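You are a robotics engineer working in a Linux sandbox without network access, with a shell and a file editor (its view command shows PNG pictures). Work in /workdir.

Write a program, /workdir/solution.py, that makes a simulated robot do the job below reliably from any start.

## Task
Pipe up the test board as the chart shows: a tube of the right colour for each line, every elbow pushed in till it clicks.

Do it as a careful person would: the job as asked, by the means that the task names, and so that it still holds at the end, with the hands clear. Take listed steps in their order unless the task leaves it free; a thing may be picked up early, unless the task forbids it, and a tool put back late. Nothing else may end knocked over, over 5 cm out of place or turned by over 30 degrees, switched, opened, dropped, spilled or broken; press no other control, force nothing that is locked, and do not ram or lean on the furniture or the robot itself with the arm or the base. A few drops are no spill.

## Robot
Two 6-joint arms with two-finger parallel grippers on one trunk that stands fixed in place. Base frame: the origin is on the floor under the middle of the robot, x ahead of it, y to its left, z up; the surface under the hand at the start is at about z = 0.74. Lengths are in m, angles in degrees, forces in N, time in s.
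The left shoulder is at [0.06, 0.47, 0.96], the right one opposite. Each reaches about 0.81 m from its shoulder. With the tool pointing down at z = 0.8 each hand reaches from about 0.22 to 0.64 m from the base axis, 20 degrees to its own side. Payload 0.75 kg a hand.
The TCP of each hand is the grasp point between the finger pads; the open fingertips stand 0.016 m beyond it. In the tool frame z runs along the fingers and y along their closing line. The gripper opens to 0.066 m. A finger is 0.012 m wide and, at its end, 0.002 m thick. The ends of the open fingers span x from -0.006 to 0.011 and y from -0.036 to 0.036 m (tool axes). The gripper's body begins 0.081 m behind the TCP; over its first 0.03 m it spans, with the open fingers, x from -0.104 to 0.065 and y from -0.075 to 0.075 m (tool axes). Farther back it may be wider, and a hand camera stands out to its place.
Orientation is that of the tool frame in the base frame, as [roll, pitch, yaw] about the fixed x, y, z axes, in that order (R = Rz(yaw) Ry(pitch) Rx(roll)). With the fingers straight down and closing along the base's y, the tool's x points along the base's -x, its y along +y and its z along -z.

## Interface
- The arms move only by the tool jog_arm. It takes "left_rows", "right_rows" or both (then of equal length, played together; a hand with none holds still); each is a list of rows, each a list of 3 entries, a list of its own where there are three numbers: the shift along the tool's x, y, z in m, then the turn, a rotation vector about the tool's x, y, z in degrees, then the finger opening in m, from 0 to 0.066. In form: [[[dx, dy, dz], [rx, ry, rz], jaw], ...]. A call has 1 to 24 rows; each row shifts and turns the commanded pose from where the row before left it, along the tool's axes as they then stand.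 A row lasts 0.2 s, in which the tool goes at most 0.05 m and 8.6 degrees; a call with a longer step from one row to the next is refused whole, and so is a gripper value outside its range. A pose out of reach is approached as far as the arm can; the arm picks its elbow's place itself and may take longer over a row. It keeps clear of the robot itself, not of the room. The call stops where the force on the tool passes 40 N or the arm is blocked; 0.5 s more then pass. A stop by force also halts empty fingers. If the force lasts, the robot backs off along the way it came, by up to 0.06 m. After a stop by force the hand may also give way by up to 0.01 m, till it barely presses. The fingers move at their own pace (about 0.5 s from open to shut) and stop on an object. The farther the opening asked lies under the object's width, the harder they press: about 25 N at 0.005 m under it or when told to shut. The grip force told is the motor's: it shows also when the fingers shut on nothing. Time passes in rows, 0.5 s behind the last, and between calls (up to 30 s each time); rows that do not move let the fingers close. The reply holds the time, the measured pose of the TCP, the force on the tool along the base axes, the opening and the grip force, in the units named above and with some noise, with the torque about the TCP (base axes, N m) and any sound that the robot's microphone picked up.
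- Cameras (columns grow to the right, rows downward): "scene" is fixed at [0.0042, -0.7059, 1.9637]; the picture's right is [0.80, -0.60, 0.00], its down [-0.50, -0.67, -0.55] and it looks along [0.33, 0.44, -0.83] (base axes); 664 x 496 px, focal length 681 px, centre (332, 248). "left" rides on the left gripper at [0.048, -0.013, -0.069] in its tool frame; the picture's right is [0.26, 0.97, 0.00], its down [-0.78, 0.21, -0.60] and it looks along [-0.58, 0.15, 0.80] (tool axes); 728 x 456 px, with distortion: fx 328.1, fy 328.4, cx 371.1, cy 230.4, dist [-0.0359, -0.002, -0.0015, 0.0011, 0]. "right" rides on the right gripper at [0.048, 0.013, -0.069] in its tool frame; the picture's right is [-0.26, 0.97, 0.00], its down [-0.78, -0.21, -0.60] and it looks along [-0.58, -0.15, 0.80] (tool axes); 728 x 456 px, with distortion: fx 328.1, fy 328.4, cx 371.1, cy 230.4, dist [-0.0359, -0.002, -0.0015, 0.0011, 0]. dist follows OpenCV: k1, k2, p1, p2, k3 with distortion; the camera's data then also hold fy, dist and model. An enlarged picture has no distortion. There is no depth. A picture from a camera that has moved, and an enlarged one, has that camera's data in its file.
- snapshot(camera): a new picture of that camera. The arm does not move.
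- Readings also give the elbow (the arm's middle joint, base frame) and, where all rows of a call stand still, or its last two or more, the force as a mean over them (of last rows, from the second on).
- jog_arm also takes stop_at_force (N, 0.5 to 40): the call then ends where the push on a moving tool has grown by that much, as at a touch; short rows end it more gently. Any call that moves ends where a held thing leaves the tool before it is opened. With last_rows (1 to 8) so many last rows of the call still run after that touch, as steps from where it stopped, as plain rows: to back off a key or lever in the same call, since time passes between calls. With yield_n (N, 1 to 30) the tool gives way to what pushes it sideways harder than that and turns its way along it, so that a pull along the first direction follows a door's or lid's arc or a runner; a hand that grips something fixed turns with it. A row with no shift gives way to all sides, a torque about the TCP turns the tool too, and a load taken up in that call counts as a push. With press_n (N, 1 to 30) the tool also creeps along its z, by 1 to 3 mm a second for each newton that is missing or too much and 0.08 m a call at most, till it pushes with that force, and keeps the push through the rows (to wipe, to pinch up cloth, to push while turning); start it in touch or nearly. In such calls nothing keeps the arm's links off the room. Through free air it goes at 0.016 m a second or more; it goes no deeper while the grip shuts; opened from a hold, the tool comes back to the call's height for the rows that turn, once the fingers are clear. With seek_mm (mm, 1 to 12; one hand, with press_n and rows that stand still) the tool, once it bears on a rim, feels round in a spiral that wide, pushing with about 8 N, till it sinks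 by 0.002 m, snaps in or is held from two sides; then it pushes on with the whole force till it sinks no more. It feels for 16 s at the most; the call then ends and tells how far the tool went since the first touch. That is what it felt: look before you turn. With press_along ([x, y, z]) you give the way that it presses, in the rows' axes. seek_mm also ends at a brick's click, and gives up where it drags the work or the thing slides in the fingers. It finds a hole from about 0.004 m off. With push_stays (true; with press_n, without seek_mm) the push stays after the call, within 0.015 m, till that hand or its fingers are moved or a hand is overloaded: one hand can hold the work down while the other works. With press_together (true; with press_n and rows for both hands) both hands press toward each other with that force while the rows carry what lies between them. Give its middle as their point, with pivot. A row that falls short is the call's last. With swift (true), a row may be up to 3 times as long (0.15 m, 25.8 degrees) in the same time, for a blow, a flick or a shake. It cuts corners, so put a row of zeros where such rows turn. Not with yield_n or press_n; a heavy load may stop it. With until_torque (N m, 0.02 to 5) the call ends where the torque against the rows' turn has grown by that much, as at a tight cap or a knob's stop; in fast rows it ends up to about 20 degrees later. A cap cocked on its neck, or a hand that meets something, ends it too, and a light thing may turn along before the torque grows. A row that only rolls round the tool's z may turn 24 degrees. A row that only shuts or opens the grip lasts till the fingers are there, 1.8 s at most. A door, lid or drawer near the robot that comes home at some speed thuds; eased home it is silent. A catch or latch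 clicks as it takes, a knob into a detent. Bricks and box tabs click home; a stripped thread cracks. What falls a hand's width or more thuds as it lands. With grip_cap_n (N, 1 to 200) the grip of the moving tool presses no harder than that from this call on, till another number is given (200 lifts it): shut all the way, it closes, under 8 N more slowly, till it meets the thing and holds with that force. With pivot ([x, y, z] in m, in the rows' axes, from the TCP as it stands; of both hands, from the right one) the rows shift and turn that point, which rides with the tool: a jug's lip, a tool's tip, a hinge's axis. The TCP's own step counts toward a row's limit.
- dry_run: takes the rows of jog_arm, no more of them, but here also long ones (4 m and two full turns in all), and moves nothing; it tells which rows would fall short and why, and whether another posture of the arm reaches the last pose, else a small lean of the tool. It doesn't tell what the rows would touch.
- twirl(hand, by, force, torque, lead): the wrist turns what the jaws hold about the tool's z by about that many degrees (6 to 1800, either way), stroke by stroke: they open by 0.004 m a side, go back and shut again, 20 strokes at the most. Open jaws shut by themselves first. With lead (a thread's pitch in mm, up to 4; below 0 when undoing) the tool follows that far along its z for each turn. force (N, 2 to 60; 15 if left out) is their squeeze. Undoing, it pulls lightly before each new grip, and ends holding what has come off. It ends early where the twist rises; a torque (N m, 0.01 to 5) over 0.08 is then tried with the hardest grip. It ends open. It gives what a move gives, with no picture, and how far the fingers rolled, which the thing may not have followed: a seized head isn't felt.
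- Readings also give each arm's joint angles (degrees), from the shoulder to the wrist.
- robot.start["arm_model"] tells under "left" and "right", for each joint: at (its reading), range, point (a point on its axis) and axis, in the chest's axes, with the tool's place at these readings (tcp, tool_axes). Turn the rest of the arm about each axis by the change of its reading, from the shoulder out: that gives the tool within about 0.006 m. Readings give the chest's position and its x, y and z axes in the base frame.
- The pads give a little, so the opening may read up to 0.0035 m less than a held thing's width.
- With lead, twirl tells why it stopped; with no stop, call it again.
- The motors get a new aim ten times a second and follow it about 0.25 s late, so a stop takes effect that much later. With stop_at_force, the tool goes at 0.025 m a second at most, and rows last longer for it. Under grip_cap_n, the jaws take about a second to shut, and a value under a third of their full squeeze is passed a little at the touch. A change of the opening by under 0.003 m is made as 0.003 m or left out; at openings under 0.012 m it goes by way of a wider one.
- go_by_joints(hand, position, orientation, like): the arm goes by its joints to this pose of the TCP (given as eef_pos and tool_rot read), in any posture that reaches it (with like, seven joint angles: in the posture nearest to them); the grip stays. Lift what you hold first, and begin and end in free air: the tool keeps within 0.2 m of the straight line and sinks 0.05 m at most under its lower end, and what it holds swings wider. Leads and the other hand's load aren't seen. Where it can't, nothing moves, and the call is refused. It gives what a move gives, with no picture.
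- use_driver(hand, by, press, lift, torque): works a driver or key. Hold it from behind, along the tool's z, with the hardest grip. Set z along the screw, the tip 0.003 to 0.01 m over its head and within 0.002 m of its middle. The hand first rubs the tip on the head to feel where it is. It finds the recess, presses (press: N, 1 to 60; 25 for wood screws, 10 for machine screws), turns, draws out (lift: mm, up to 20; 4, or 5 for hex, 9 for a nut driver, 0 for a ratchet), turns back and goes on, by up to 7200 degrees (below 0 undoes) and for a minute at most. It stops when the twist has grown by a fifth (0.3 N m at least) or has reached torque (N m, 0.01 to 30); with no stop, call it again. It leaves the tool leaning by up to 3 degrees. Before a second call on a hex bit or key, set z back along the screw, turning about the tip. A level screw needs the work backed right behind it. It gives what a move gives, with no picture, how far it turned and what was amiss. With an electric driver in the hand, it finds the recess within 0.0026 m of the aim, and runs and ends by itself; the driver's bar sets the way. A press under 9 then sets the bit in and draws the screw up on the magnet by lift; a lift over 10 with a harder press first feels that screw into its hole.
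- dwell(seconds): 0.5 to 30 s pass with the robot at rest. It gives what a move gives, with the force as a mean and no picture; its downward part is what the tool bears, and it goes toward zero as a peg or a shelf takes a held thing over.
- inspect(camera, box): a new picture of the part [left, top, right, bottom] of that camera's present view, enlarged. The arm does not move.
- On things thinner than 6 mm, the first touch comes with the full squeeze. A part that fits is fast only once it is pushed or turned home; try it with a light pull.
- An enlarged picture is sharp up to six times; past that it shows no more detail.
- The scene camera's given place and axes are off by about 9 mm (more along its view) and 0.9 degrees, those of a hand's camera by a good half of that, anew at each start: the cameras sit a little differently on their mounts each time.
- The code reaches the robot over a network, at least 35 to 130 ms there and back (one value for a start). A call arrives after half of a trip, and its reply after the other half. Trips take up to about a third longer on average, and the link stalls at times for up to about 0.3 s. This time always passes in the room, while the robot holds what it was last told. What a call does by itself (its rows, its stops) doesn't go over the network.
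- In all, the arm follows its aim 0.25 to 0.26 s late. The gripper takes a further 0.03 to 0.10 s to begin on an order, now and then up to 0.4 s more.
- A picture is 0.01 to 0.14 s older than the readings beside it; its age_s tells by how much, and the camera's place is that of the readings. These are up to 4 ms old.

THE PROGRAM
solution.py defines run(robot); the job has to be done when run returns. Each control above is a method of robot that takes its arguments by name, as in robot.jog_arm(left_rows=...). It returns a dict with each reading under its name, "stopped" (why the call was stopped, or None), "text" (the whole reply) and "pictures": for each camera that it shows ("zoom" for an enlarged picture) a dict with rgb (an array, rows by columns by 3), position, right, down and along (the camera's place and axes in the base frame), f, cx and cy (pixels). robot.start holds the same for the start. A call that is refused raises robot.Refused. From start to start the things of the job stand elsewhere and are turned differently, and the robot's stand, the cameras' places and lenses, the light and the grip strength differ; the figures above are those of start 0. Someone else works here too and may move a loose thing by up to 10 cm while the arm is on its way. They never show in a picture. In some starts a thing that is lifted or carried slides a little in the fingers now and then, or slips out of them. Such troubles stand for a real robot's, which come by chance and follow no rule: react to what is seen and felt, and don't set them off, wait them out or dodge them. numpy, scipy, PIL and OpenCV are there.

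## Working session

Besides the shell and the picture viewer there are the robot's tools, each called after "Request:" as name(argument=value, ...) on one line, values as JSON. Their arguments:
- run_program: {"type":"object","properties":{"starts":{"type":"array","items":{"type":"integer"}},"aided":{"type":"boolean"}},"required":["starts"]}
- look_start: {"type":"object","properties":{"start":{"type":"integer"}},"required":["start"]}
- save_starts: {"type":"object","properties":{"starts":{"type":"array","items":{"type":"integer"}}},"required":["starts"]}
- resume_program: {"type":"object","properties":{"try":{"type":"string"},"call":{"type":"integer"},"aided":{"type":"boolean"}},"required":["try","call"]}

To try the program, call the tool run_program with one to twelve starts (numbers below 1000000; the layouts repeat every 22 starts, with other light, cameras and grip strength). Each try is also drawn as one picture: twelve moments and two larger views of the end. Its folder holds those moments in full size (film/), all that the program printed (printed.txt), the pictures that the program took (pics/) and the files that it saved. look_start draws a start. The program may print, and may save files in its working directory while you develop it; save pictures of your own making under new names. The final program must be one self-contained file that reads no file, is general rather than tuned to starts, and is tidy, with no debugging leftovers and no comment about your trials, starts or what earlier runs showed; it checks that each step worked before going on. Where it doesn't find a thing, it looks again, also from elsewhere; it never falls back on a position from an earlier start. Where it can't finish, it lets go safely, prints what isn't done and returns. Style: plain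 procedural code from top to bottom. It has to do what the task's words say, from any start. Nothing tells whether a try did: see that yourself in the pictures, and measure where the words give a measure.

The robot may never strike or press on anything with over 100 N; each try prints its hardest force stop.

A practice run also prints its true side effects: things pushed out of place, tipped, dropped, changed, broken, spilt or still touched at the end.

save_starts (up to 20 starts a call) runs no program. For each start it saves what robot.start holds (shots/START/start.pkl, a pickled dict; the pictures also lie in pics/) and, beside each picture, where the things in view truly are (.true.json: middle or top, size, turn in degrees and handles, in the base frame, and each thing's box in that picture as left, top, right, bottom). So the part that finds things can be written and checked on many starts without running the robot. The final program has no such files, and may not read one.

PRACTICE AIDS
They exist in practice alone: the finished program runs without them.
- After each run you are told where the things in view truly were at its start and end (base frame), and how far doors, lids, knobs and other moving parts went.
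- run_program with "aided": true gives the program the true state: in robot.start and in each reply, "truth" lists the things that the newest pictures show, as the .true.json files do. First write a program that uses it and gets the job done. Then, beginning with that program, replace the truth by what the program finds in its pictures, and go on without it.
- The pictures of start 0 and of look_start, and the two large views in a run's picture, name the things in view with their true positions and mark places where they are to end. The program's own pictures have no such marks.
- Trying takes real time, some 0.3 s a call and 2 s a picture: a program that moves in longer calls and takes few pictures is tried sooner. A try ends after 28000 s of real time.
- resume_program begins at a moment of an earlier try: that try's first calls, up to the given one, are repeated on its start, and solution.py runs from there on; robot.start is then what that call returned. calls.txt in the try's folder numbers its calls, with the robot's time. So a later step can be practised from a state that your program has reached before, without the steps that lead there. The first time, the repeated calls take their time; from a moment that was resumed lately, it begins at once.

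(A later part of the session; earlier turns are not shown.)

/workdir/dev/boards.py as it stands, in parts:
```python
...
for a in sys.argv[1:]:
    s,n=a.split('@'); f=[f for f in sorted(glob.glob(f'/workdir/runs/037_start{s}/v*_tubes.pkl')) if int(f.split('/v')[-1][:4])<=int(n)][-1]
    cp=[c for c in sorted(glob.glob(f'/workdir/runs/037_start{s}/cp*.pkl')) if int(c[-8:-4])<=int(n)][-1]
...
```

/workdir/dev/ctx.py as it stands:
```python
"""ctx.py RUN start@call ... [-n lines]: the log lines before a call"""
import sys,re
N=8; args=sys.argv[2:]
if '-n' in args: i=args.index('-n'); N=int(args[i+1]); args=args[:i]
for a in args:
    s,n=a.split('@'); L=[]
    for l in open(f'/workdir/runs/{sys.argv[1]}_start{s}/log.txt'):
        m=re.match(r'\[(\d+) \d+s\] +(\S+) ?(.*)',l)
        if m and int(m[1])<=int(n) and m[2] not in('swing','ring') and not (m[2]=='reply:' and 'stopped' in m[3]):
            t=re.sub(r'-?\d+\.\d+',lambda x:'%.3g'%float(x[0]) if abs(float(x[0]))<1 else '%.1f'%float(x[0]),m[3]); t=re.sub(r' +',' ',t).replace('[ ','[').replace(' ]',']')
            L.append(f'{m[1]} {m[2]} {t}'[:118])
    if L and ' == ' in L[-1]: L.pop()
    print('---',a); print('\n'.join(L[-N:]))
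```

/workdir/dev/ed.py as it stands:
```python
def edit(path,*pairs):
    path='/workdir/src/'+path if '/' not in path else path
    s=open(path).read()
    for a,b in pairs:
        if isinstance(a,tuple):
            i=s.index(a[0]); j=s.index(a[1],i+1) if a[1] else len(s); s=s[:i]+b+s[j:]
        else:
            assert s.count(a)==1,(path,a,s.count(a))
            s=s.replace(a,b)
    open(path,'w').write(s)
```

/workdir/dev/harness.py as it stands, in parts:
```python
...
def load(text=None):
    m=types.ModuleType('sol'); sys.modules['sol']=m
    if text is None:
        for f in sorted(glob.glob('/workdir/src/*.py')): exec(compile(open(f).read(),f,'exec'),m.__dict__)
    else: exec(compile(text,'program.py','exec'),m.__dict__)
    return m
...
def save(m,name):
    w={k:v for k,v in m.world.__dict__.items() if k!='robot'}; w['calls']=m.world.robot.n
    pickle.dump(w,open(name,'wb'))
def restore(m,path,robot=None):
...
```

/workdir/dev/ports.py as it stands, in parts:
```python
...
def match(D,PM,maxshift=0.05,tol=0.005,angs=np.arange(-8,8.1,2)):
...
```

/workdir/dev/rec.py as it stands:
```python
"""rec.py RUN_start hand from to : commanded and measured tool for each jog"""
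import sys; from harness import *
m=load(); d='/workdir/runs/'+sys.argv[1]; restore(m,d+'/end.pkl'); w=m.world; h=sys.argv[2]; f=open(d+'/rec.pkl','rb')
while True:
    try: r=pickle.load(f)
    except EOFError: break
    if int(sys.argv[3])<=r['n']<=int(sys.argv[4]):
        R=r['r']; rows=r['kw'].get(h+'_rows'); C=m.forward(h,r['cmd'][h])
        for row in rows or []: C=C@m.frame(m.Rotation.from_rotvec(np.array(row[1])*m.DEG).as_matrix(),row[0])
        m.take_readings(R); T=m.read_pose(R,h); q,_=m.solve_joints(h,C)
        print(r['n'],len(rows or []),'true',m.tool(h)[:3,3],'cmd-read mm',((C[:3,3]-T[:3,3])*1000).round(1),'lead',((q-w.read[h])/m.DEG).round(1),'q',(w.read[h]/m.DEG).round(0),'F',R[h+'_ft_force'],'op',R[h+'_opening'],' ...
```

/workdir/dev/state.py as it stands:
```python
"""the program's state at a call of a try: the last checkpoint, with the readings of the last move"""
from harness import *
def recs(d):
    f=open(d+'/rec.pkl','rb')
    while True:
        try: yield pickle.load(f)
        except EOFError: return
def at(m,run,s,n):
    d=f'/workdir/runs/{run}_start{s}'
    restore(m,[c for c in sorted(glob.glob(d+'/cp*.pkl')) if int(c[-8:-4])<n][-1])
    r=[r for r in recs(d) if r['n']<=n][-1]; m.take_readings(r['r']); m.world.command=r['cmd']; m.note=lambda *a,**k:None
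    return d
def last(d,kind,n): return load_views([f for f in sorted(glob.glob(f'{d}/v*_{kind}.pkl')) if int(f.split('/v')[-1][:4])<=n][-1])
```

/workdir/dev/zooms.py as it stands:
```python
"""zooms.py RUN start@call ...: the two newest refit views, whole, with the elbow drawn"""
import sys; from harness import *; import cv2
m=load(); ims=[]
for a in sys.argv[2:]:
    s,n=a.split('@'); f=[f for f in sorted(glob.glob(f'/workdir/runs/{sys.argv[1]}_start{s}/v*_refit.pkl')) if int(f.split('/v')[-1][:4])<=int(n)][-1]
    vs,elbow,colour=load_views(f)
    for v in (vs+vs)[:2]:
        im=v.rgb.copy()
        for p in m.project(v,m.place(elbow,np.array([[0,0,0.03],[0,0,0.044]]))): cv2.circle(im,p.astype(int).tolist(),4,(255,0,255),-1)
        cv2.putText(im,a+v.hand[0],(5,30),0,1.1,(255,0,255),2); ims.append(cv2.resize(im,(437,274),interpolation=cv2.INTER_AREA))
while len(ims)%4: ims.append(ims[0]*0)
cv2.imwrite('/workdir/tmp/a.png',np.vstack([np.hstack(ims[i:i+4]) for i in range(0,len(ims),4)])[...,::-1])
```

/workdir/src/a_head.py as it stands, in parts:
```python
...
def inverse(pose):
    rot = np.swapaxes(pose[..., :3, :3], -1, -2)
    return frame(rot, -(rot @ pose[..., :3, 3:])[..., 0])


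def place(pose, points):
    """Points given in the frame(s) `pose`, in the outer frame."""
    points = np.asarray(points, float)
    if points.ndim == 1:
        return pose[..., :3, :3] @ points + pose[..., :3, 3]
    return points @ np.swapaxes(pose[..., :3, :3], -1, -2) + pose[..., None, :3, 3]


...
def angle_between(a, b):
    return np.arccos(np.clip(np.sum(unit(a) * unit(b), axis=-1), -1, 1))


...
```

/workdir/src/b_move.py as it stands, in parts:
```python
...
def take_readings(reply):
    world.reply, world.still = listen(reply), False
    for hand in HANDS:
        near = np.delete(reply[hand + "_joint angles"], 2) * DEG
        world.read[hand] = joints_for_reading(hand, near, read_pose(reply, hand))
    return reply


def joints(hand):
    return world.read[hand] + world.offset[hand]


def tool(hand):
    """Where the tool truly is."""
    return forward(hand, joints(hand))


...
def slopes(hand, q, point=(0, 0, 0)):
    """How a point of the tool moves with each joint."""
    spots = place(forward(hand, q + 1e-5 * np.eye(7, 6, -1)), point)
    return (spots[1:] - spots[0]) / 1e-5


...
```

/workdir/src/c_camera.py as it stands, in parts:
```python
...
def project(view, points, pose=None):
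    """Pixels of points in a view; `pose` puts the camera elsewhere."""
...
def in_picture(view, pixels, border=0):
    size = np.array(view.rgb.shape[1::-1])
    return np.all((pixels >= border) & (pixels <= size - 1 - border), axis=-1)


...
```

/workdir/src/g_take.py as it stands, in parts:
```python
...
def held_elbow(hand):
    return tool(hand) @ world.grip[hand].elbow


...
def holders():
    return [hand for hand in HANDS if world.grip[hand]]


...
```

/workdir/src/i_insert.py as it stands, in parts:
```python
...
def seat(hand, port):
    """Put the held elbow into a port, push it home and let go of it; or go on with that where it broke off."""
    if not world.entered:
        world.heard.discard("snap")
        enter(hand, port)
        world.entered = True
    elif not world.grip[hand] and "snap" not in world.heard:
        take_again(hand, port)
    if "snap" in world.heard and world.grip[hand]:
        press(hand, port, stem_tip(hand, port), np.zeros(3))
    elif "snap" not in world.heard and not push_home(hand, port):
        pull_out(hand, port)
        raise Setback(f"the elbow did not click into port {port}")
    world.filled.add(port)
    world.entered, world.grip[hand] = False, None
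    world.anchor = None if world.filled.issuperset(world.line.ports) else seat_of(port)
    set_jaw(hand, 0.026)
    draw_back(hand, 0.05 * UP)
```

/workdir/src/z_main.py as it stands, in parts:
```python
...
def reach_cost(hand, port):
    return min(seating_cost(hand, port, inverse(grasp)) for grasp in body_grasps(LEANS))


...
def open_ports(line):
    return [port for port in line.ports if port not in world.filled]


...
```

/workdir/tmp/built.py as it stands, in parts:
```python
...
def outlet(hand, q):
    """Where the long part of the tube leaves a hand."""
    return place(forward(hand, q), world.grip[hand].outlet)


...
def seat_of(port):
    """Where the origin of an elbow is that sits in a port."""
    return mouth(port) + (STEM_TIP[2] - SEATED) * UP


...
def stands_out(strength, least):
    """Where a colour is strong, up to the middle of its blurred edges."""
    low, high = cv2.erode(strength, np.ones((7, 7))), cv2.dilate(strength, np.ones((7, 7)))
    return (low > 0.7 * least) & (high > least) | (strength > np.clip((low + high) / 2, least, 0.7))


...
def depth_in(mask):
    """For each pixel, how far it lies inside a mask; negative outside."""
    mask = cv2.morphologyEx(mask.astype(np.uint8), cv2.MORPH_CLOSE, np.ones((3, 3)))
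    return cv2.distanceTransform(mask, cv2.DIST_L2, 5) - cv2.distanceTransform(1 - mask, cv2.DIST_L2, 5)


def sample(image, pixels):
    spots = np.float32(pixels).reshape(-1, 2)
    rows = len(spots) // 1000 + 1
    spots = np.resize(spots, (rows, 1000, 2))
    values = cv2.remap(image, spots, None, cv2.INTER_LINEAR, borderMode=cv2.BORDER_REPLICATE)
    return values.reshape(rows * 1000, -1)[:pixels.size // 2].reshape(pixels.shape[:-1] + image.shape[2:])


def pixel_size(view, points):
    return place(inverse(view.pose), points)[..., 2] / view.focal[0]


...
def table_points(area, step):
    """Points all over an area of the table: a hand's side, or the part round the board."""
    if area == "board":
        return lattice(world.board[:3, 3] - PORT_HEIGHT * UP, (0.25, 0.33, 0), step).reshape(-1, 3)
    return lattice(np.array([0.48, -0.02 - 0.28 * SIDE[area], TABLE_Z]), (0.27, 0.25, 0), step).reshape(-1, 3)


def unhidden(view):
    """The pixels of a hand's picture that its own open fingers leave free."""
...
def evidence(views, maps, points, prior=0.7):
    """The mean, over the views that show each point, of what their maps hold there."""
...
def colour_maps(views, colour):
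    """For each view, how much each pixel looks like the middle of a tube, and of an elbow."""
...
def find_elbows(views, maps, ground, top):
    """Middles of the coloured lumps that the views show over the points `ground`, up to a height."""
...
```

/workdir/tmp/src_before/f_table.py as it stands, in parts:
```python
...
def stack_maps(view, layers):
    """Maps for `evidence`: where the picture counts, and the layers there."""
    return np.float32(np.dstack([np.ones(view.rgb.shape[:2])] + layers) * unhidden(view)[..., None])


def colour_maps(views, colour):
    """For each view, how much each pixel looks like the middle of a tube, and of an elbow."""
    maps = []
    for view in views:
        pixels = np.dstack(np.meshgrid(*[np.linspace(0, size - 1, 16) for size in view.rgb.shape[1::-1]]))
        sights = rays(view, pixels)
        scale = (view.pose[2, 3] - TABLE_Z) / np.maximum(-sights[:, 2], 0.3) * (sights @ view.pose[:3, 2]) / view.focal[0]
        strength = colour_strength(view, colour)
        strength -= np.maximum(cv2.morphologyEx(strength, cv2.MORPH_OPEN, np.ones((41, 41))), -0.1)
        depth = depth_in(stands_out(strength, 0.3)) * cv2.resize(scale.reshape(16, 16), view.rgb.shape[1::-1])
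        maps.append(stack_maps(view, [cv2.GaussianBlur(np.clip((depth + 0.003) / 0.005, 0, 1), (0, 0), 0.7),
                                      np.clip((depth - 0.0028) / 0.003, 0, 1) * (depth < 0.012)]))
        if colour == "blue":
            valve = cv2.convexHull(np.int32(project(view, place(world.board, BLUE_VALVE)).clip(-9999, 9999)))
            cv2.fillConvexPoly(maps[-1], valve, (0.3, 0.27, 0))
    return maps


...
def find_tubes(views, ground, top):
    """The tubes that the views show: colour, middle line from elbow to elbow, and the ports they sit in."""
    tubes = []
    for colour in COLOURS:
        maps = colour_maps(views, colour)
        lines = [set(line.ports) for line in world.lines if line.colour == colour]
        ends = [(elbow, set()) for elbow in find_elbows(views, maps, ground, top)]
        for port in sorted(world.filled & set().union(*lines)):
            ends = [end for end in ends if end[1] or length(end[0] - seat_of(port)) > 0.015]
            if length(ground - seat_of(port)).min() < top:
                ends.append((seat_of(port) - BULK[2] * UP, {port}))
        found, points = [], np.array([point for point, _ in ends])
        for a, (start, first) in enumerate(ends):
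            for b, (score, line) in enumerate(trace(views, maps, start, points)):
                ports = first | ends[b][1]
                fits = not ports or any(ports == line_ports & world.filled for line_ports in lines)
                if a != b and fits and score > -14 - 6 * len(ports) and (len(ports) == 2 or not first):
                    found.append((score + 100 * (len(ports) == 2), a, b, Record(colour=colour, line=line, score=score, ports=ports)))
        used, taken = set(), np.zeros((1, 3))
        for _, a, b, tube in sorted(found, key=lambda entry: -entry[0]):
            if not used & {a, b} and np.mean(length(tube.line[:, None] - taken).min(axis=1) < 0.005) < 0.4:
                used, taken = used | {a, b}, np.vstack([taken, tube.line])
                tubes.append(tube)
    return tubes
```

```bash
cd /workdir; cat > tmp/t.py <<'E'
from state import *
m=load(); W=m.world; L=m.length; D=m.DEG
rows=[]
for s in (23,24,25,26,28,29,37,38,39,40,114,115):
    d=at(m,'037',s,400); prev=None
    for r in recs(d):
        if prev is not None and not r['r']['stopped'] and r['n']>100:
            for h in m.HANDS:
                rr=r['kw'].get(h+'_rows')
                if not rr or len(rr)>=24: continue
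                step=max(L(np.array(x[0])) for x in rr)
                if step==0 or not np.any(rr[-1][0]): continue
                q0=np.delete(prev['r'][h+'_joint angles'],2); q1=np.delete(r['r'][h+'_joint angles'],2)
                m.take_readings(r['r']); q=m.joints(h); lead=(r['cmd'][h]-W.read[h])/D
                tz=m.tool(h)[2,3]
                rows.append([s,h=='left',step,tz,*(q1-q0),*lead,*m.slopes(h,q)[:,2],len(rr)])
        prev=r
rows=np.array(rows); np.save('/workdir/tmp/leads.npy',rows)
for j in range(6):
  for name,kk in (('slow',rows[:,2]<0.009),('mid',(rows[:,2]>0.009)&(rows[:,2]<0.02)),('fast',rows[:,2]>0.025)):
    out=[]
    for sg in (1,-1):
        k=kk&(sg*rows[:,4+j]>0.25)&(rows[:,3]>0.78)&(np.sign(rows[:,10+j]-m.SAG[j]/D*rows[:,16+j])==sg)
        x,y=rows[k,16+j],rows[k,10+j]; A=np.column_stack([np.ones(len(x)),x]); w=np.ones(len(x))
        for _ in range(8): c=np.linalg.lstsq(A*w[:,None],y*w,rcond=None)[0]; w=1/np.sqrt(1+((A@c-y)/0.1)**2)
        out.append(f'{sg:+d} n={k.sum():4d} lever {np.median(x):.2f} a {c[0]:.2f} b {c[1]:.2f} mad {np.median(abs(A@c-y)):.2f} model-resid {np.median(y-m.SAG[j]/D*x):.2f}')
    if j in(1,2) or name=='slow': print(j+1,name,' | '.join(out))
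E
dev/py tmp/t.py
```

```text
1 slow +1 n= 784 lever 0.00 a 0.15 b 0.00 mad 0.06 model-resid 0.16 | -1 n= 705 lever 0.00 a -0.16 b 0.00 mad 0.06 model-resid -0.16
2 slow +1 n=1361 lever -0.54 a 0.22 b 1.01 mad 0.09 model-resid 0.69 | -1 n= 601 lever -0.51 a 0.13 b 3.86 mad 0.14 model-resid -0.90
2 mid +1 n=1250 lever -0.52 a 0.05 b 0.62 mad 0.11 model-resid 0.71 | -1 n=1020 lever -0.50 a 0.10 b 3.82 mad 0.16 model-resid -0.87
2 fast +1 n= 662 lever -0.50 a 0.17 b 0.78 mad 0.14 model-resid 0.72 | -1 n= 489 lever -0.40 a 0.12 b 3.79 mad 0.17 model-resid -0.65
3 slow +1 n=1049 lever -0.32 a 0.19 b 0.61 mad 0.14 model-resid 0.44 | -1 n= 897 lever -0.33 a -0.52 b 1.01 mad 0.16 model-resid -0.40
3 mid +1 n= 901 lever -0.33 a 0.18 b 0.56 mad 0.13 model-resid 0.45 | -1 n=1257 lever -0.33 a -0.52 b 1.23 mad 0.17 model-resid -0.48
3 fast +1 n= 503 lever -0.33 a 0.17 b 0.57 mad 0.15 model-resid 0.44 | -1 n= 608 lever -0.33 a -0.85 b 0.54 mad 0.21 model-resid -0.58
4 slow +1 n= 804 lever 0.08 a 0.20 b 2.62 mad 0.11 model-resid 0.22 | -1 n= 751 lever -0.07 a -0.22 b 2.44 mad 0.12 model-resid -0.23
5 slow +1 n= 677 lever 0.01 a 0.20 b 1.19 mad 0.10 model-resid 0.21 | -1 n=1014 lever 0.02 a -0.22 b 1.23 mad 0.11 model-resid -0.22
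6 slow +1 n= 799 lever 0.00 a 0.25 b 0.00 mad 0.13 model-resid 0.26 | -1 n= 746 lever 0.00 a -0.24 b 0.00 mad 0.13 model-resid -0.26
```

```bash
cd /workdir; cat > tmp/t.py <<'E'
import re
from state import *
m=load(); W=m.world; L=m.length; D=m.DEG
out=[]
for s in (23,24,25,26,28,29,37,38,39,40,114,115):
    d=f'/workdir/runs/037_start{s}'; lines=open(d+'/log.txt').readlines(); R={r['n']:r for r in recs(d)}
    for i,l in enumerate(lines):
        g=re.match(r'\[(\d+) \d+s\] brushed',l)
        if not g: continue
        n=int(g[1]); rest=''.join(lines[i+1:]); k=rest.find('== step'); seg=rest[:k]
        if 'brushed' in seg: continue
        restore(m,[c for c in sorted(glob.glob(d+'/cp*.pkl')) if int(c[-8:-4])<n][-1]); m.take_readings(R[n]['r'])
        h=W.line.inserter; e=m.held_elbow(h); o=m.outlet(h,m.joints(h)); far=m.outlet(m.OTHER[h],m.joints(m.OTHER[h])) if len(m.holders())==2 else W.anchor
        if far is None or not W.grip[h]: continue
        ch=far-o; ok='snap' in seg and 'did not click' not in seg
        out.append((len(m.holders()),ok,'righted 1' in seg,s,n,m.open_ports(W.line)[0],round(m.angle_between(ch*m.FLAT,e[:3,0])/D),round(L(ch)*1000),round(ch[2]*1000)))
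for two in (2,1):
    G=np.array([o[6:] for o in out if o[0]==two and o[1]]); print(two,len(G),'ok: angle,chord,dz',np.percentile(G,[10,50,90],axis=0).T.round().tolist())
    for o in out:
        if o[0]==two and (not o[1] or o[2]): print('  ',o[1:])
E
dev/py tmp/t.py; grep -n "PORTS = " -A4 src/d_board.py
```

```text
2 63 ok: angle,chord,dz [[35.0, 90.0, 131.0], [105.0, 133.0, 163.0], [-6.0, 41.0, 99.0]]
   (False, True, 23, 918, 'A', 133, 169, 0)
   (False, True, 23, 960, 'A', 99, 137, -36)
   (False, True, 23, 1020, 'A', 130, 155, -20)
   (False, True, 24, 795, 'A', 141, 150, 60)
   (False, True, 24, 859, 'A', 126, 148, 45)
   (False, False, 24, 965, 'A', 128, 137, 60)
   (False, True, 24, 1045, 'A', 116, 138, 60)
   (False, True, 24, 1141, 'A', 124, 143, 2)
   (False, False, 24, 1232, 'A', 50, 90, 63)
   (False, True, 25, 1113, 'IN', 91, 123, 35)
   (True, True, 25, 1156, 'IN', 135, 131, 22)
   (False, False, 26, 771, 'A', 116, 133, 94)
   (True, True, 29, 445, '2', 107, 164, 41)
   (False, True, 37, 1006, '3', 15, 138, 116)
   (False, True, 37, 1052, '3', 30, 140, 106)
   (False, True, 37, 1097, '3', 85, 135, 119)
   (False, True, 37, 1563, 'B', 88, 156, 42)
   (False, True, 38, 599, '2', 1, 100, 53)
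1 59 ok: angle,chord,dz [[32.0, 96.0, 114.0], [94.0, 117.0, 164.0], [-18.0, -14.0, -11.0]]
   (False, True, 28, 944, '1', 63, 123, -14)
   (False, False, 28, 1527, '1', 55, 121, -18)
   (True, True, 38, 1017, '1', 89, 136, -8)
   (False, False, 114, 247, 'X', 114, 95, -12)
   (False, False, 115, 1198, 'C', 89, 170, -16)
5:PORTS = {name: np.array([x, y, 0]) / 1000 for name, (x, y) in {
6-    "1": (-109, 48), "2": (-109, -10), "3": (-109, -68), "G": (-49, 70), "C": (105, 74),
7-    "X": (-49, 0), "A": (-16, 0), "B": (17, 0), "P": (50, 0), "UP": (105, -6),
8-    "IN": (-49, -78), "OUT": (-13, -78), "AUX": (25, -78), "DOWN": (105, -66)}.items()}
9-PORT_POINTS = np.array(list(PORTS.values()))
```

```bash
cd /workdir; cat > tmp/t.py <<'E'
import re,glob,collections
C=collections.Counter()
for f in sorted(glob.glob('/workdir/runs/03[3-7]_*/log.txt')):
    t=open(f).read()
    for seg in t.split('== step'):
        if 'press' not in seg: continue
        k=seg.find("'snap'")
        r=re.findall(r'righted (\d) \[(.*?)\] \[(.*?)\]',seg[:k] if k>0 else seg)
        key=('snap' if k>0 else 'none',max([int(x[0]) for x in r],default=-1))
        C[key]+=1
        if r and (key[1]>=1 or k<0): print(f.split('/')[3],key,[(x[0],[round(float(v),1) for v in x[1].split()],[round(float(v)) for v in x[2].split()]) for x in r][:3])
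print(C)
E
python3 tmp/t.py | cut -c1-200; python3 dev/ctx.py 037 26@780 -n 9;  python3 dev/ctx.py 037 28@957 -n 16
```

```text
036_start23 ('none', 3) [('0', [2.0, 0.2, -7.5], [8, -2]), ('1', [0.1, 0.5, -11.3], [1, -1]), ('2', [-0.4, 0.3, -10.7], [2, -1])]
037_start23 ('none', 3) [('1', [-0.0, -0.0, -8.4], [-2, 0]), ('2', [-1.2, -1.1, -8.7], [-3, 0]), ('3', [-0.7, -0.8, -8.5], [-1, 0])]
037_start23 ('none', 3) [('1', [-2.1, -0.6, -9.0], [-4, 1]), ('2', [-2.3, -0.9, -7.7], [-2, 0]), ('3', [-1.5, -1.2, -7.6], [0, 0])]
037_start23 ('none', 3) [('1', [0.2, -1.0, -8.7], [0, 0]), ('2', [0.3, -1.0, -9.0], [0, 0]), ('3', [0.5, -0.9, -8.9], [1, 0])]
037_start24 ('none', 3) [('0', [0.6, -0.5, -9.1], [0, 0]), ('1', [0.1, -0.7, -10.3], [0, -1]), ('2', [0.4, -0.6, -10.5], [0, -1])]
037_start24 ('none', 3) [('1', [-1.0, -0.2, -10.9], [-2, 1]), ('2', [-0.4, -0.6, -10.8], [1, -2]), ('3', [-2.3, 0.2, -10.9], [-3, 1])]
037_start24 ('none', 2) [('1', [5.1, -3.7, -15.0], [1, -4]), ('2', [-9.7, -1.3, -11.6], [-26, 3])]
037_start24 ('none', 3) [('0', [-14.5, 2.6, 32.8], [-15, -2]), ('1', [-22.3, 12.8, 54.2], [0, 1]), ('2', [-23.4, 14.8, 52.6], [1, 1])]
037_start24 ('none', 3) [('0', [-14.2, 1.0, -6.2], [-24, 0]), ('1', [-13.2, 0.8, -2.7], [-6, 0]), ('2', [-10.8, 2.8, 4.6], [0, 1])]
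037_start25 ('none', 3) [('1', [-0.9, -1.6, -10.5], [-4, -5]), ('2', [-0.2, 0.1, -10.9], [1, 1]), ('3', [-0.8, 1.0, -10.5], [-2, 2])]
037_start25 ('snap', 3) [('1', [0.1, 0.7, -10.4], [0, 4]), ('2', [-0.3, 4.4, -10.1], [1, 8]), ('3', [0.6, -2.1, -10.0], [3, -5])]
037_start28 ('none', 2) [('1', [1.9, 3.4, -17.3], [8, 14]), ('2', [7.9, 18.8, -4.2], [9, 31])]
037_start28 ('none', 1) [('0', [5.5, 17.7, 19.8], [2, 1]), ('1', [5.1, 16.7, 24.9], [1, 0])]
037_start28 ('none', 0) [('0', [2.1, 7.3, -12.2], [11, 20])]
037_start29 ('snap', 1) [('0', [1.4, 1.5, -9.0], [-1, 5]), ('1', [3.4, 0.7, -9.9], [2, -3])]
037_start37 ('none', 3) [('0', [0.0, -0.4, -9.3], [1, 3]), ('1', [-0.6, 0.1, -11.9], [-1, 2]), ('2', [-0.0, -0.7, -13.5], [3, 1])]
037_start37 ('none', 3) [('1', [1.1, 0.9, -8.6], [2, 0]), ('2', [2.1, 1.5, -11.0], [3, 2]), ('3', [2.2, 2.2, -11.3], [0, 2])]
037_start37 ('none', 3) [('1', [0.2, 1.6, -10.9], [0, 3]), ('2', [-0.3, 2.1, -10.9], [-1, 3]), ('3', [1.3, 1.6, -11.3], [3, 2])]
037_start37 ('none', 3) [('1', [0.6, -0.8, -11.4], [1, 0]), ('2', [-0.6, 0.1, -10.1], [-1, 1]), ('3', [0.1, -0.8, -10.5], [1, -1])]
037_start38 ('none', 3) [('1', [-0.6, 0.1, -10.3], [-1, 0]), ('2', [-0.1, -0.5, -10.4], [0, -3]), ('3', [-0.3, -0.0, -10.3], [-1, 1])]
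037_start38 ('none', 3) [('0', [1.5, 0.6, -3.3], [-1, -2]), ('1', [2.9, 1.0, -10.4], [3, 1]), ('2', [3.0, 0.8, -10.4], [2, 0])]
037_start38 ('none', 3) [('0', [-0.5, -0.4, -7.1], [-4, -4]), ('1', [1.8, 1.3, -11.0], [0, 3]), ('2', [3.6, 0.5, -10.8], [5, -4])]
037_start38 ('none', 3) [('0', [0.4, 0.3, -5.8], [-4, -1]), ('1', [2.5, 1.0, -10.9], [3, 2]), ('2', [3.6, 1.5, -11.1], [4, 2])]
037_start38 ('none', 3) [('0', [0.1, -0.1, -6.0], [-5, -5]), ('1', [2.5, 1.5, -11.5], [3, 4]), ('2', [2.9, 1.6, -11.6], [3, 1])]
037_start38 ('none', 1) [('0', [2.8, 0.7, -11.0], [4, 0]), ('1', [2.9, 1.0, -10.8], [3, 0])]
037_start38 ('snap', 3) [('1', [0.0, -2.0, -7.4], [-3, -1]), ('2', [0.4, -3.9, -7.9], [2, -5]), ('3', [0.1, -2.2, -7.9], [-2, 0])]
Counter({('snap', -1): 334, ('none', -1): 135, ('none', 3): 18, ('snap', 0): 11, ('none', 2): 2, ('snap', 3): 2, ('none', 1): 2, ('none', 0): 1, ('snap', 1): 1})
--- 26@780
760 press [-1.2 1.1 -1.5] [-1.0 1.1 -4.5] tip [0.465 -0.583 -1.5] [-0.8, 0.8, 7.5]
761 press [1.0 1.3 -1.5] [0.432 1.4 -4.5] tip [0.867 -0.318 -2.1] [-7.0, -10.9, 11.2]
765 refit 0.727 shift [-0.182 -0.205 -0.119] turn [0.942 0.64 -8.8]
769 hover [2.4 -1.1 3.7]
771 brushed [1.6 -1.1 4.3]
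775 above [0. 0. 0.] [0.765 -0.778 1.3]
776 press [0.765 -0.778 0.] [-0. -0. -3.] tip [0.496 0.411 -2.0] [-1.5, -4.6, 4.7]
777 press [0. 0. -2.0] [-0. -0. -4.5] tip [-0.0026 -0.296 -4.2] [-4.5, -11.2, 9.2]
780 SETBACK stopped in row 5 (right hand): the force on the tool passed its limit at 63 N (the readings are from after
--- 28@957
936 press [-0.366 -2.8 -0.361] [0.389 -1.4 -4.5] tip [-0.213 -0.43 -0.762] [-11.9, 8.4, 9.7]
937 press [0.423 0.506 -0.762] [0.843 1.2 -4.5] tip [-0.197 -1.6 -0.924] [8.5, -6.7, 4.4]
941 refit 0.902 shift [0.566 -0.473 -0.122] turn [1.4 -8.3 -7.4]
942 hover [-0.724 0.868 4.0]
944 brushed [-2.4 0.122 -2.6]
947 above [0. 0. 0.] [-0.234 -0.0764 1.7]
948 press [-0.234 -0.0764 0.] [-0. -0. -3.] tip [-0.448 1.3 -4.1] [-6.6, 4.4, 5.3]
949 press [-0.448 1.3 -4.1] [-0. -0. -8.] tip [0.482 3.4 -8.8] [5.9, -2.8, 9.2]
950 press [0.482 3.4 -8.8] [-0. -0. -12.] tip [-0.446 1.3 -11.9] [-7.0, 2.2, 15.1]
951 press [-0.446 1.3 -11.9] [-0. -0. -14.] tip [-1.0 0.163 -14.3] [3.8, -1.9, 16.1]
952 press [-0.446 1.3 -14.3] [-0. -0. -17.] tip [-0.743 -0.532 -15.1] [-5.5, 3.2, 23.5]
953 press [-0.743 -0.532 -15.1] [0. 0. 0.] tip [-0.531 -0.988 -15.3] [10.3, -4.6, 0.3]
955 refit 0.642 shift [3.4 0.416 2.9] turn [7.9 -15.1 -17.2]
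955 righted 1 [1.9 3.4 -17.3] [7.6 14.2]
956 press [1.9 3.4 -17.3] [0. 0. 0.] tip [3.1 3.2 -12.2] [-11.3, 4.9, 3.9]
957 eased 0.0122 5.4
```

```bash
cd /workdir; dev/py dev/zooms.py 037 28@930 28@941 28@955 28@1523 28@1537 26@765; grep -n "ring\|refit" runs/037_start28/log.txt | awk -F'[][]' '($2+0>918 && $2+0<960) || ($2+0>1510 && $2+0<1540)' | cut -c1-130; grep "^\[77[89]\|^\[780" runs/037_start26/log.txt | cut -c1-330; dev/py dev/rec.py 037_start26 right 776 782
```

```text
396:[925 1654s] refit 0.969 shift [-0.2    -0.4248  0.077 ] turn [ 0.2976  1.6929 -0.2569]
397:[927 1656s] ring left [[ 0.0036 -0.9032  0.    ]]
398:[928 1656s] ring right [[-0.1126  0.1698  0.    ]]
399:[928 1656s] refit 0.9242 shift [-0.1809 -0.2811  0.232 ] turn [ 0.126  -0.6448 -2.5667]
408:[940 1677s] ring left [[-0.3001 -0.8143  0.    ]]
409:[941 1677s] ring right [[-0.3236  0.5198  0.    ]]
410:[941 1677s] refit 0.9017 shift [ 0.5662 -0.4729 -0.1219] turn [ 1.3968 -8.3432 -7.3642]
420:[954 1702s] ring left []
421:[955 1702s] ring right []
422:[955 1702s] refit 0.6417 shift [3.3561 0.4164 2.9128] turn [  7.878  -15.0718 -17.216 ]
427:[959 1707s] ring left []
567:[1523 2825s] ring left [[-0.1445 -0.7561  0.    ]]
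568:[1524 2825s] ring right [[0.0639 0.0336 0.    ]]
569:[1524 2825s] refit 0.9545 shift [ 0.8034 -0.2463 -0.2069] turn [  2.334  -19.3229 -12.2754]
576:[1535 2845s] ring left []
577:[1536 2845s] ring right []
578:[1536 2845s] refit 0.6674 shift [ 4.4318 -0.3337  2.0007] turn [  8.9153 -22.7069 -19.1323]
[778 1352s]    reply: {'stopped': 'stopped in row 5 (right hand): the force on the tool passed its limit at 63 N (the readings are from after the stop); the commanded pose is now the measured one', 'stopped in row 5 (right hand)': 'the force on the tool passed its limit at 63 N (the readings are from after the stop); the command
[780 1354s]    reply: {'stopped': 'stopped (left hand): the held thing left the tool; the commanded pose is now the measured one', 'stopped (left hand)': 'the held thing left the tool; the commanded pose is now the measured one'}
[780 1354s] SETBACK stopped in row 5 (right hand): the force on the tool passed its limit at 63 N (the readings are from after the stop); the commanded pose is now the measured one
[780 1354s] == step {'left': 'stem', 'right': 'body'}  6
776 8 true [ 0.452  -0.0191  0.8024] cmd-read mm [ -0.1  -5.1 -17.3] lead [-0.2  1.6  0.4 -0.7 -0.5  0.6] q [ 66.  57.  69. -74.  63. 118.] F [-1.5, -4.6, 4.7] op 0.0124 
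777 2 true [ 0.4515 -0.0197  0.8002] cmd-read mm [-1.8  2.9 -1.4] lead [ 0.3  0.6 -1.1  0.6  0.5  0.5] q [ 66.  57.  69. -74.  63. 118.] F [-4.5, -11.2, 9.2] op 0.0126 
778 5 true [ 0.4529 -0.0202  0.7968] cmd-read mm [ -3.7  -2.5 -12.8] lead [ 0.1  1.  -0.   1.2 -0.3  0.9] q [ 65.  58.  69. -74.  63. 118.] F [3.0, 2.6, 0.9] op 0.0124 STOP
781 0 true [ 0.453  -0.0198  0.797 ] cmd-read mm [ 2.4  4.  13.5] lead [-0.  -1.1 -0.3 -0.3  0.2 -0. ] q [ 65.  58.  69. -74.  63. 118.] F [0.0, -2.9, 0.2] op 0.012 
782 0 true [ 0.4531 -0.0198  0.797 ] cmd-read mm [ 2.4  4.  13.5] lead [ 0.  -1.1 -0.3 -0.3  0.2 -0. ] q [ 65.  58.  69. -74.  63. 118.] F [-0.9, -2.4, -1.1] op 0.0117 
```

View /workdir/tmp/a.png

```text
The path /workdir/tmp/a.png does not exist. Please provide a valid path.
```

```bash
cd /workdir; ls -la tmp/a.png; cat dev/py; dev/py dev/zooms.py 037 28@930 28@941 28@955 28@1524 28@1537 26@765; ls -la tmp/a.png;  grep "^\[778" runs/037_start26/log.txt | cut -c330-700
```

```text
#!/bin/bash
rm -f /workdir/tmp/a.png; ulimit -v 2500000; OMP_NUM_THREADS=1 OPENBLAS_NUM_THREADS=1 PYTHONPATH=/workdir/dev:/workdir:$PYTHONPATH timeout ${T:-300} python3 -u "$@" 2>&1
-rw-r--r-- 1 agent agent 2185618 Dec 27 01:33 tmp/a.png
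ded pose is now the measured one'}ls: cannot access 'tmp/a.png': No such file or directory
```

```bash
cd /workdir; grep "^\[778" runs/037_start26/log.txt | wc; grep -n "^ *77[6-9] \|^77[6-9]" runs/037_start26/calls.txt | cut -c1-250; dev/py dev/zooms.py 037 28@928 28@941 28@955 28@1524 28@1537 26@765; ls tmp/a.png
```

```text
      1      68     364
776:776 1348.8 s jog_arm
777:777 1349.8 s jog_arm
778:778 1351.8 s jog_arm
779:779 1352.6 s go_by_joints
tmp/a.png
```

View /workdir/tmp/a.png

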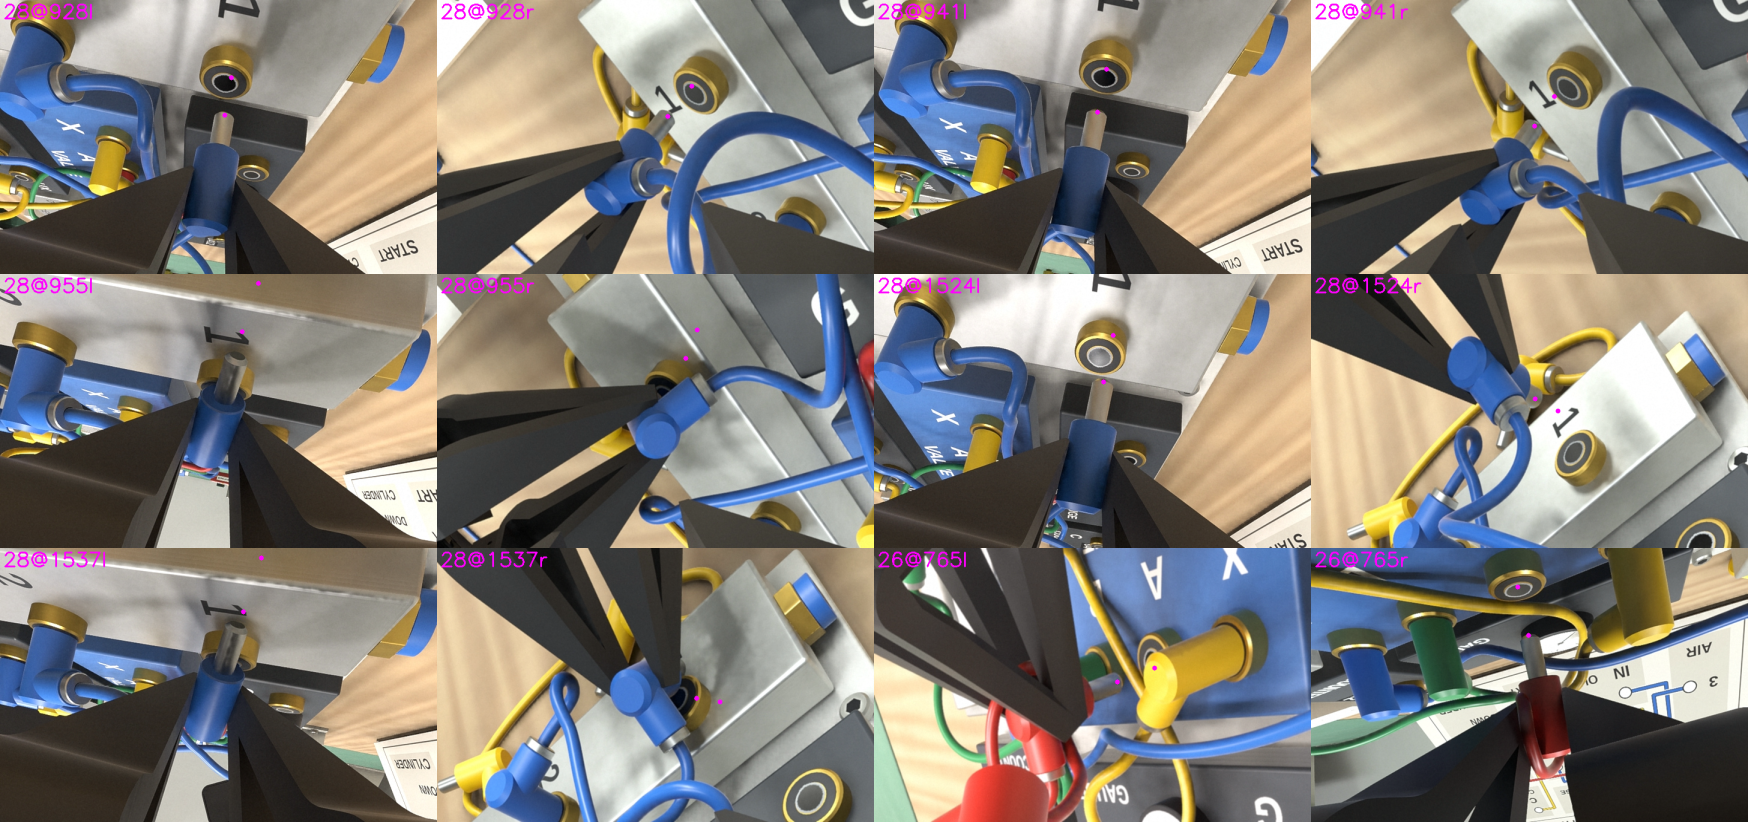

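```bash
cd /workdir; cat > tmp/t.py <<'E'
import re,glob,collections
for run in range(24,38):
    C=collections.Counter(); eps=[]
    for f in sorted(glob.glob(f'/workdir/runs/{run:03d}_*/log.txt')):
        t=open(f).read(); C['tries']+=1; C['snap']+=t.count("'snap'"); C['brush']+=t.count('brushed'); C['above']+=t.count(' above '); last=None
        for g in re.finditer(r"\[(\d+) \d+s\] SETBACK the (?:elbow did not click into|stem did not find its way into) port (\w+)",t):
            C['noclick']+=1
            if g[2]!=last: eps.append(f.split('start')[1].split('/')[0]+g[2]+'@'+g[1])
            last=g[2]
    if C: print(run,dict(C),eps)
E
python3 tmp/t.py | cut -c1-260
```

```text
24 {'tries': 1, 'snap': 1, 'brush': 0, 'above': 0} []
25 {'tries': 11, 'snap': 0, 'brush': 0, 'above': 0} []
26 {'tries': 9, 'snap': 0, 'brush': 0, 'above': 0} []
27 {'tries': 2, 'snap': 0, 'brush': 0, 'above': 0} []
28 {'tries': 1, 'snap': 0, 'brush': 0, 'above': 0} []
29 {'tries': 1, 'snap': 2, 'brush': 0, 'above': 4} []
30 {'tries': 6, 'snap': 19, 'brush': 0, 'above': 22} []
31 {'tries': 1, 'snap': 0, 'brush': 0, 'above': 0} []
32 {'tries': 1, 'snap': 0, 'brush': 0, 'above': 0} []
33 {'tries': 1, 'snap': 0, 'brush': 0, 'above': 0} []
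34 {'tries': 10, 'snap': 52, 'brush': 0, 'above': 60} []
35 {'tries': 12, 'snap': 169, 'brush': 0, 'above': 572, 'noclick': 93} ['10B@770', '10IN@1174', '10AUX@1458', '103@2079', '11DOWN@1624', '11OUT@2084', '113@3608', '110P@847', '112B@1533', '112G@3796', '113B@857', '12B@610', '14P@793', '14B@1085', '141@3581', '
36 {'tries': 4, 'snap': 6, 'brush': 0, 'above': 8} []
37 {'tries': 12, 'snap': 122, 'brush': 153, 'above': 153, 'noclick': 15} ['23A@950', '24A@830', '25IN@1146', '373@1043', '37B@1601', '382@637']
```

```bash
cd /workdir; cat > tmp/t.py <<'E'
from state import *
import cv2
m=load(); W=m.world; L=m.length; ims=[]
for s,n in ((28,1030),(38,1086),(39,305),(40,496)):
    d=at(m,'037',s,n); vs,filled,_=last(d,'tubes',n); W.filled=filled
    maps=m.colour_maps(vs,'blue'); E=m.find_elbows(vs,maps,m.table_points('board',0.004),0.064)
    print(s,n,sorted(filled))
    for e in E:
        b=m.place(m.inverse(W.board),e)*1000; ev,c=m.evidence(vs,maps,e[None]); seat=min([L(e-m.seat_of(p)) for p in filled])
        if abs(b[0])<170 and seat>0.015:
            print('  ',b.round(),ev[0].round(2),c.round(1),round(seat*1000))
            row=[]
            for v in sorted(vs,key=lambda v:-m.sample(m.unhidden(v),m.project(v,e[None]))[0]*m.in_picture(v,m.project(v,e),20)/m.pixel_size(v,e))[:4]:
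                p=m.project(v,e); im=cv2.getRectSubPix(v.rgb,(60,60),tuple(map(float,p))); im=cv2.resize(im,(120,120)); cv2.circle(im,(60,60),3,(255,0,255),-1); row.append(im)
            im=np.hstack(row); cv2.putText(im,f'{s} {b.round()} {ev[0,1]:.2f}',(2,14),0,0.5,(255,0,255),1); ims.append(im)
while len(ims)%3: ims.append(ims[0]*0)
cv2.imwrite('/workdir/tmp/a.png',np.vstack([np.hstack(ims[i:i+3]) for i in range(0,len(ims),3)])[...,::-1])
print({p:[round(m.reach_cost(h,p),1) for h in m.HANDS] for p in m.PORTS if not setattr(W,'line',[l for l in W.lines if p in l.ports][0])}); print([l.ports for l in W.lines])
E
dev/py tmp/t.py
```

```text
28 1030 ['2', 'A', 'B', 'DOWN', 'IN', 'OUT', 'P', 'UP', 'X']
   [-78.  12.   6.] [0.9  0.77] [6.9] 33
/workdir/tmp/t.py:13: RuntimeWarning: overflow encountered in scalar negative
  for v in sorted(vs,key=lambda v:-m.sample(m.unhidden(v),m.project(v,e[None]))[0]*m.in_picture(v,m.project(v,e),20)/m.pixel_size(v,e))[:4]:
   [-53.  24.  12.] [0.88 0.69] [6.2] 25
   [53. 32. 19.] [0.83 0.31] [5.6] 32
38 1086 ['1', 'B', 'DOWN', 'IN', 'OUT', 'X']
   [ -32. -107.   -4.] [0.71 0.43] [11.] 39
   [-35.  56.  -2.] [0.55 0.4 ] [8.5] 60
   [19. 65.  6.] [0.48 0.27] [7.] 66
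   [-32.  77.  -3.] [0.55 0.36] [8.] 81
   [-32. -88.  -3.] [0.69 0.5 ] [12.] 28
   [  -5. -111.   -4.] [0.74 0.33] [11.] 40
   [145.  81.  -4.] [0.54 0.3 ] [8.] 153
39 305 ['OUT']
   [34. 61.  0.] [0.43 0.39] [11.] 148
   [ -33. -108.   -8.] [0.4  0.29] [9.] 43
40 496 ['OUT', 'X']
   [ 23. -96.  -5.] [0.6 0.5] [11.] 46
   [ -33. -106.   -7.] [0.53 0.45] [11.] 42
   [-32.  50.  -5.] [0.47 0.39] [10.] 57
   [  6. -82.  -4.] [0.48 0.35] [12.] 28
   [127.  47.  -4.] [0.36 0.33] [8.] 183
   [ 43. -95. -11.] [0.33 0.28] [10.] 65
   [  -7. -110.   -9.] [0.62 0.33] [12.] 42
   [-59.  50.  -5.] [0.45 0.3 ] [9.] 56
{'1': [np.float64(1.2), np.float64(5.8)], '2': [np.float64(0.6), np.float64(2.8)], '3': [np.float64(0.6), np.float64(0.7)], 'G': [np.float64(3.1), np.float64(1.6)], 'C': [np.float64(10.0), np.float64(0.4)], 'X': [np.float64(2.1), np.float64(3.1)], 'A': [np.float64(0.9), np.float64(1.2)], 'B': [np.float64(1.5), np.float64(1.9)], 'P': [np.float64(3.7), np.float64(0.5)], 'UP': [np.float64(10.0), np.float64(0.5)], 'IN': [np.float64(0.6), np.float64(0.5)], 'OUT': [np.float64(0.9), np.float64(0.8)], 'AUX': [np.float64(0.5), np.float64(0.8)], 'DOWN': [np.float64(3.0), np.float64(0.2)]}
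[['OUT', 'X'], ['DOWN', 'B'], ['2', 'P'], ['UP', 'A'], ['IN', '1'], ['3', 'G'], ['C', 'AUX']]
```

View /workdir/tmp/a.png

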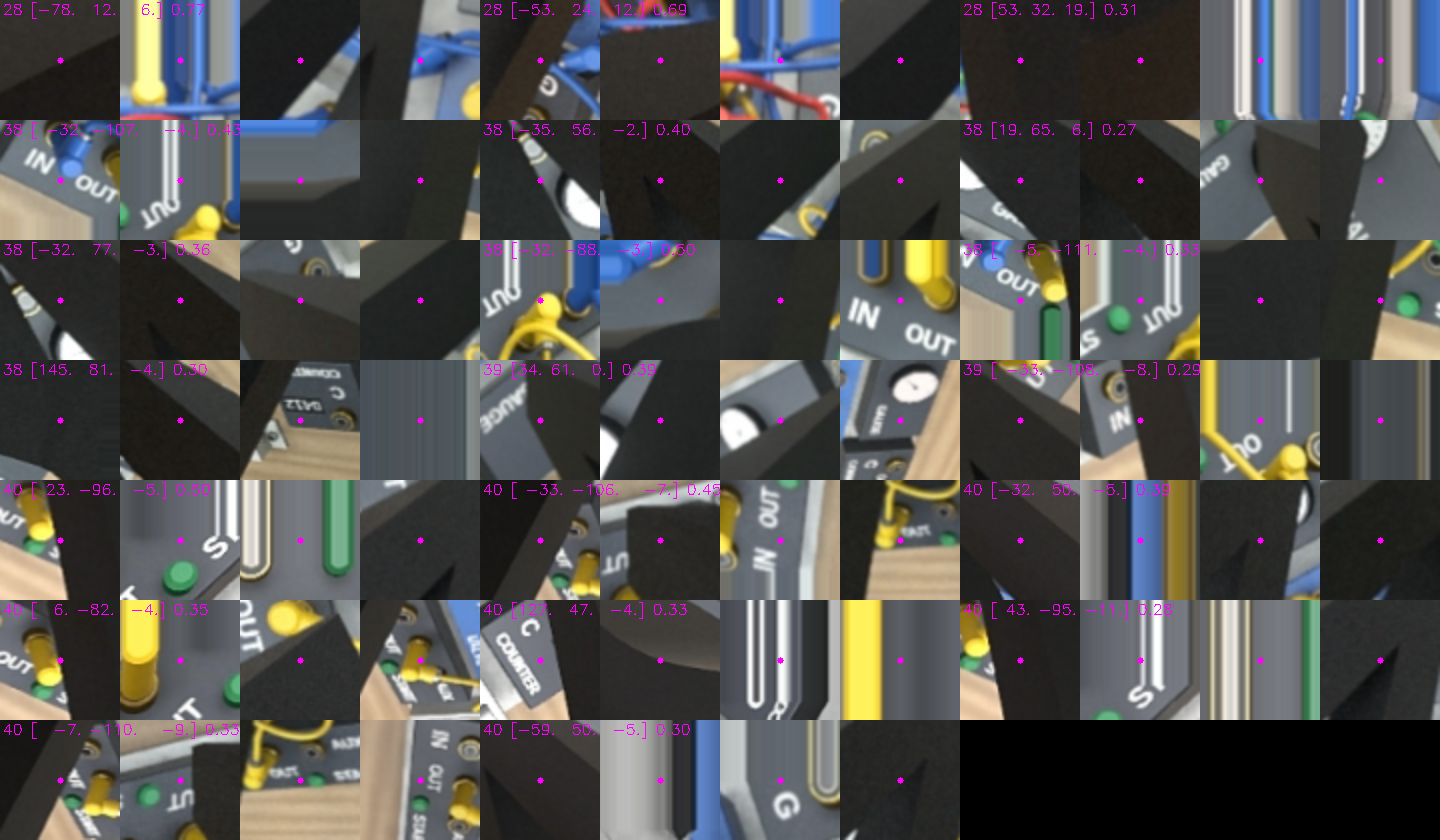

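```bash
cd /workdir; cat > tmp/e.py <<'E'
from ed import edit
edit('f_table.py',
("""        depth = depth_in(stands_out(strength, 0.3)) * cv2.resize(scale.reshape(16, 16), view.rgb.shape[1::-1])
        maps.append(stack_maps(view, [cv2.GaussianBlur(np.clip((depth + 0.003) / 0.005, 0, 1), (0, 0), 0.7),
                                      np.clip((depth - 0.0028) / 0.003, 0, 1) * (depth < 0.012)]))
""","""        scale = cv2.resize(scale.reshape(16, 16), view.rgb.shape[1::-1])
        thin, thick = (depth_in(stands_out(strength, least)) * scale for least in (0.3, 0.55 if colour == "blue" else 0.3))
        maps.append(stack_maps(view, [cv2.GaussianBlur(np.clip((thin + 0.003) / 0.005, 0, 1), (0, 0), 0.7),
                                      np.clip((thick - 0.0028) / 0.003, 0, 1) * (thick < 0.012)]))
"""),
("""found.append((score + 100 * (len(ports) == 2), a, b,""","""found.append((score + (0, 6, 100)[len(ports)], a, b,"""))
E
dev/py tmp/e.py; cat > tmp/t.py <<'E'
from state import *
m=load(); W=m.world; L=m.length
for f in sorted(glob.glob('/workdir/runs/037_*/v*_tubes.pkl')):
    s=int(f.split('start')[1].split('/')[0]); n=int(f.split('/v')[-1][:4])
    if (s,n) not in ((28,1028),(28,1307),(28,1404),(38,1084),(38,1135),(38,813),(39,304),(40,495),(114,882),(115,911),(26,1142),(25,1260),(115,578)): continue
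    d=at(m,'037',s,n); vs,filled,_=last(d,'tubes',n); W.filled=filled
    maps=m.colour_maps(vs,'blue'); E=m.find_elbows(vs,maps,m.table_points('board',0.004),0.064); out=[]
    for e in E:
        b=m.place(m.inverse(W.board),e)*1000; ev,c=m.evidence(vs,maps,e[None]); seat=min([L(e-m.seat_of(p)) for p in filled])
        out.append(f'{"S" if seat<0.015 else b.round().astype(int).tolist()}:{ev[0,1]:.2f}')
    print(s,n,*out,flush=True)
E
T=560 dev/py tmp/t.py
```

```text
114 882 S:0.93 [-266, -4, -14]:0.91 [-203, 235, -25]:0.91 [-300, -84, -25]:0.88 [-331, 38, -19]:0.64
115 911 S:0.90 [-84, -199, -25]:0.91 [-249, -188, -24]:0.88 [-271, -34, -25]:0.85 S:0.79 S:0.49
25 1260 S:0.94 S:0.86 S:0.89 S:0.65 [-80, 44, 18]:0.41 [-61, -55, 21]:0.38
26 1142 S:0.91 [-264, -2, -25]:0.91 [-203, 234, -25]:0.91 [-300, -85, -25]:0.85 [-326, 40, -14]:0.85 S:0.54 [-125, 14, 19]:0.39
28 1028 S:0.93 S:0.84 [-78, 12, 6]:0.77 [-56, 24, 10]:0.54 S:0.39
28 1307 [-80, 24, -13]:0.91 S:0.89 S:0.90 S:0.48
28 1404 S:0.93 S:0.89 [-82, 18, -13]:0.85 S:0.70 S:0.59 [-58, 23, -12]:0.34
38 813 [-109, -9, 14]:0.93 [-252, -197, -24]:0.91 [-293, -81, -23]:0.90 [-314, 37, -24]:0.91 [-277, 37, -24]:0.90 [-178, 101, -11]:0.89 [-113, 3, 24]:0.68
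38 1084 S:0.93 [-252, -198, -24]:0.90 [-316, 36, -24]:0.91 S:0.91 [-293, -82, -23]:0.90 [-278, 37, -25]:0.89
38 1135 S:0.93 [-279, 38, -24]:0.91 S:0.81 [-294, -81, -23]:0.87 [-316, 36, -24]:0.88 [-252, -197, -22]:0.85
39 304 [276, 68, -25]:0.93 [-225, 30, -25]:0.91 [-227, -60, -25]:0.85 [-320, -91, -20]:0.78 [328, -43, -12]:0.51 [-319, -103, 26]:0.42 [-302, -96, -23]:0.35
40 495 [269, 39, -25]:0.91 [-172, 4, -23]:0.90 [296, -72, -27]:0.88 [-330, 68, -24]:0.88
```

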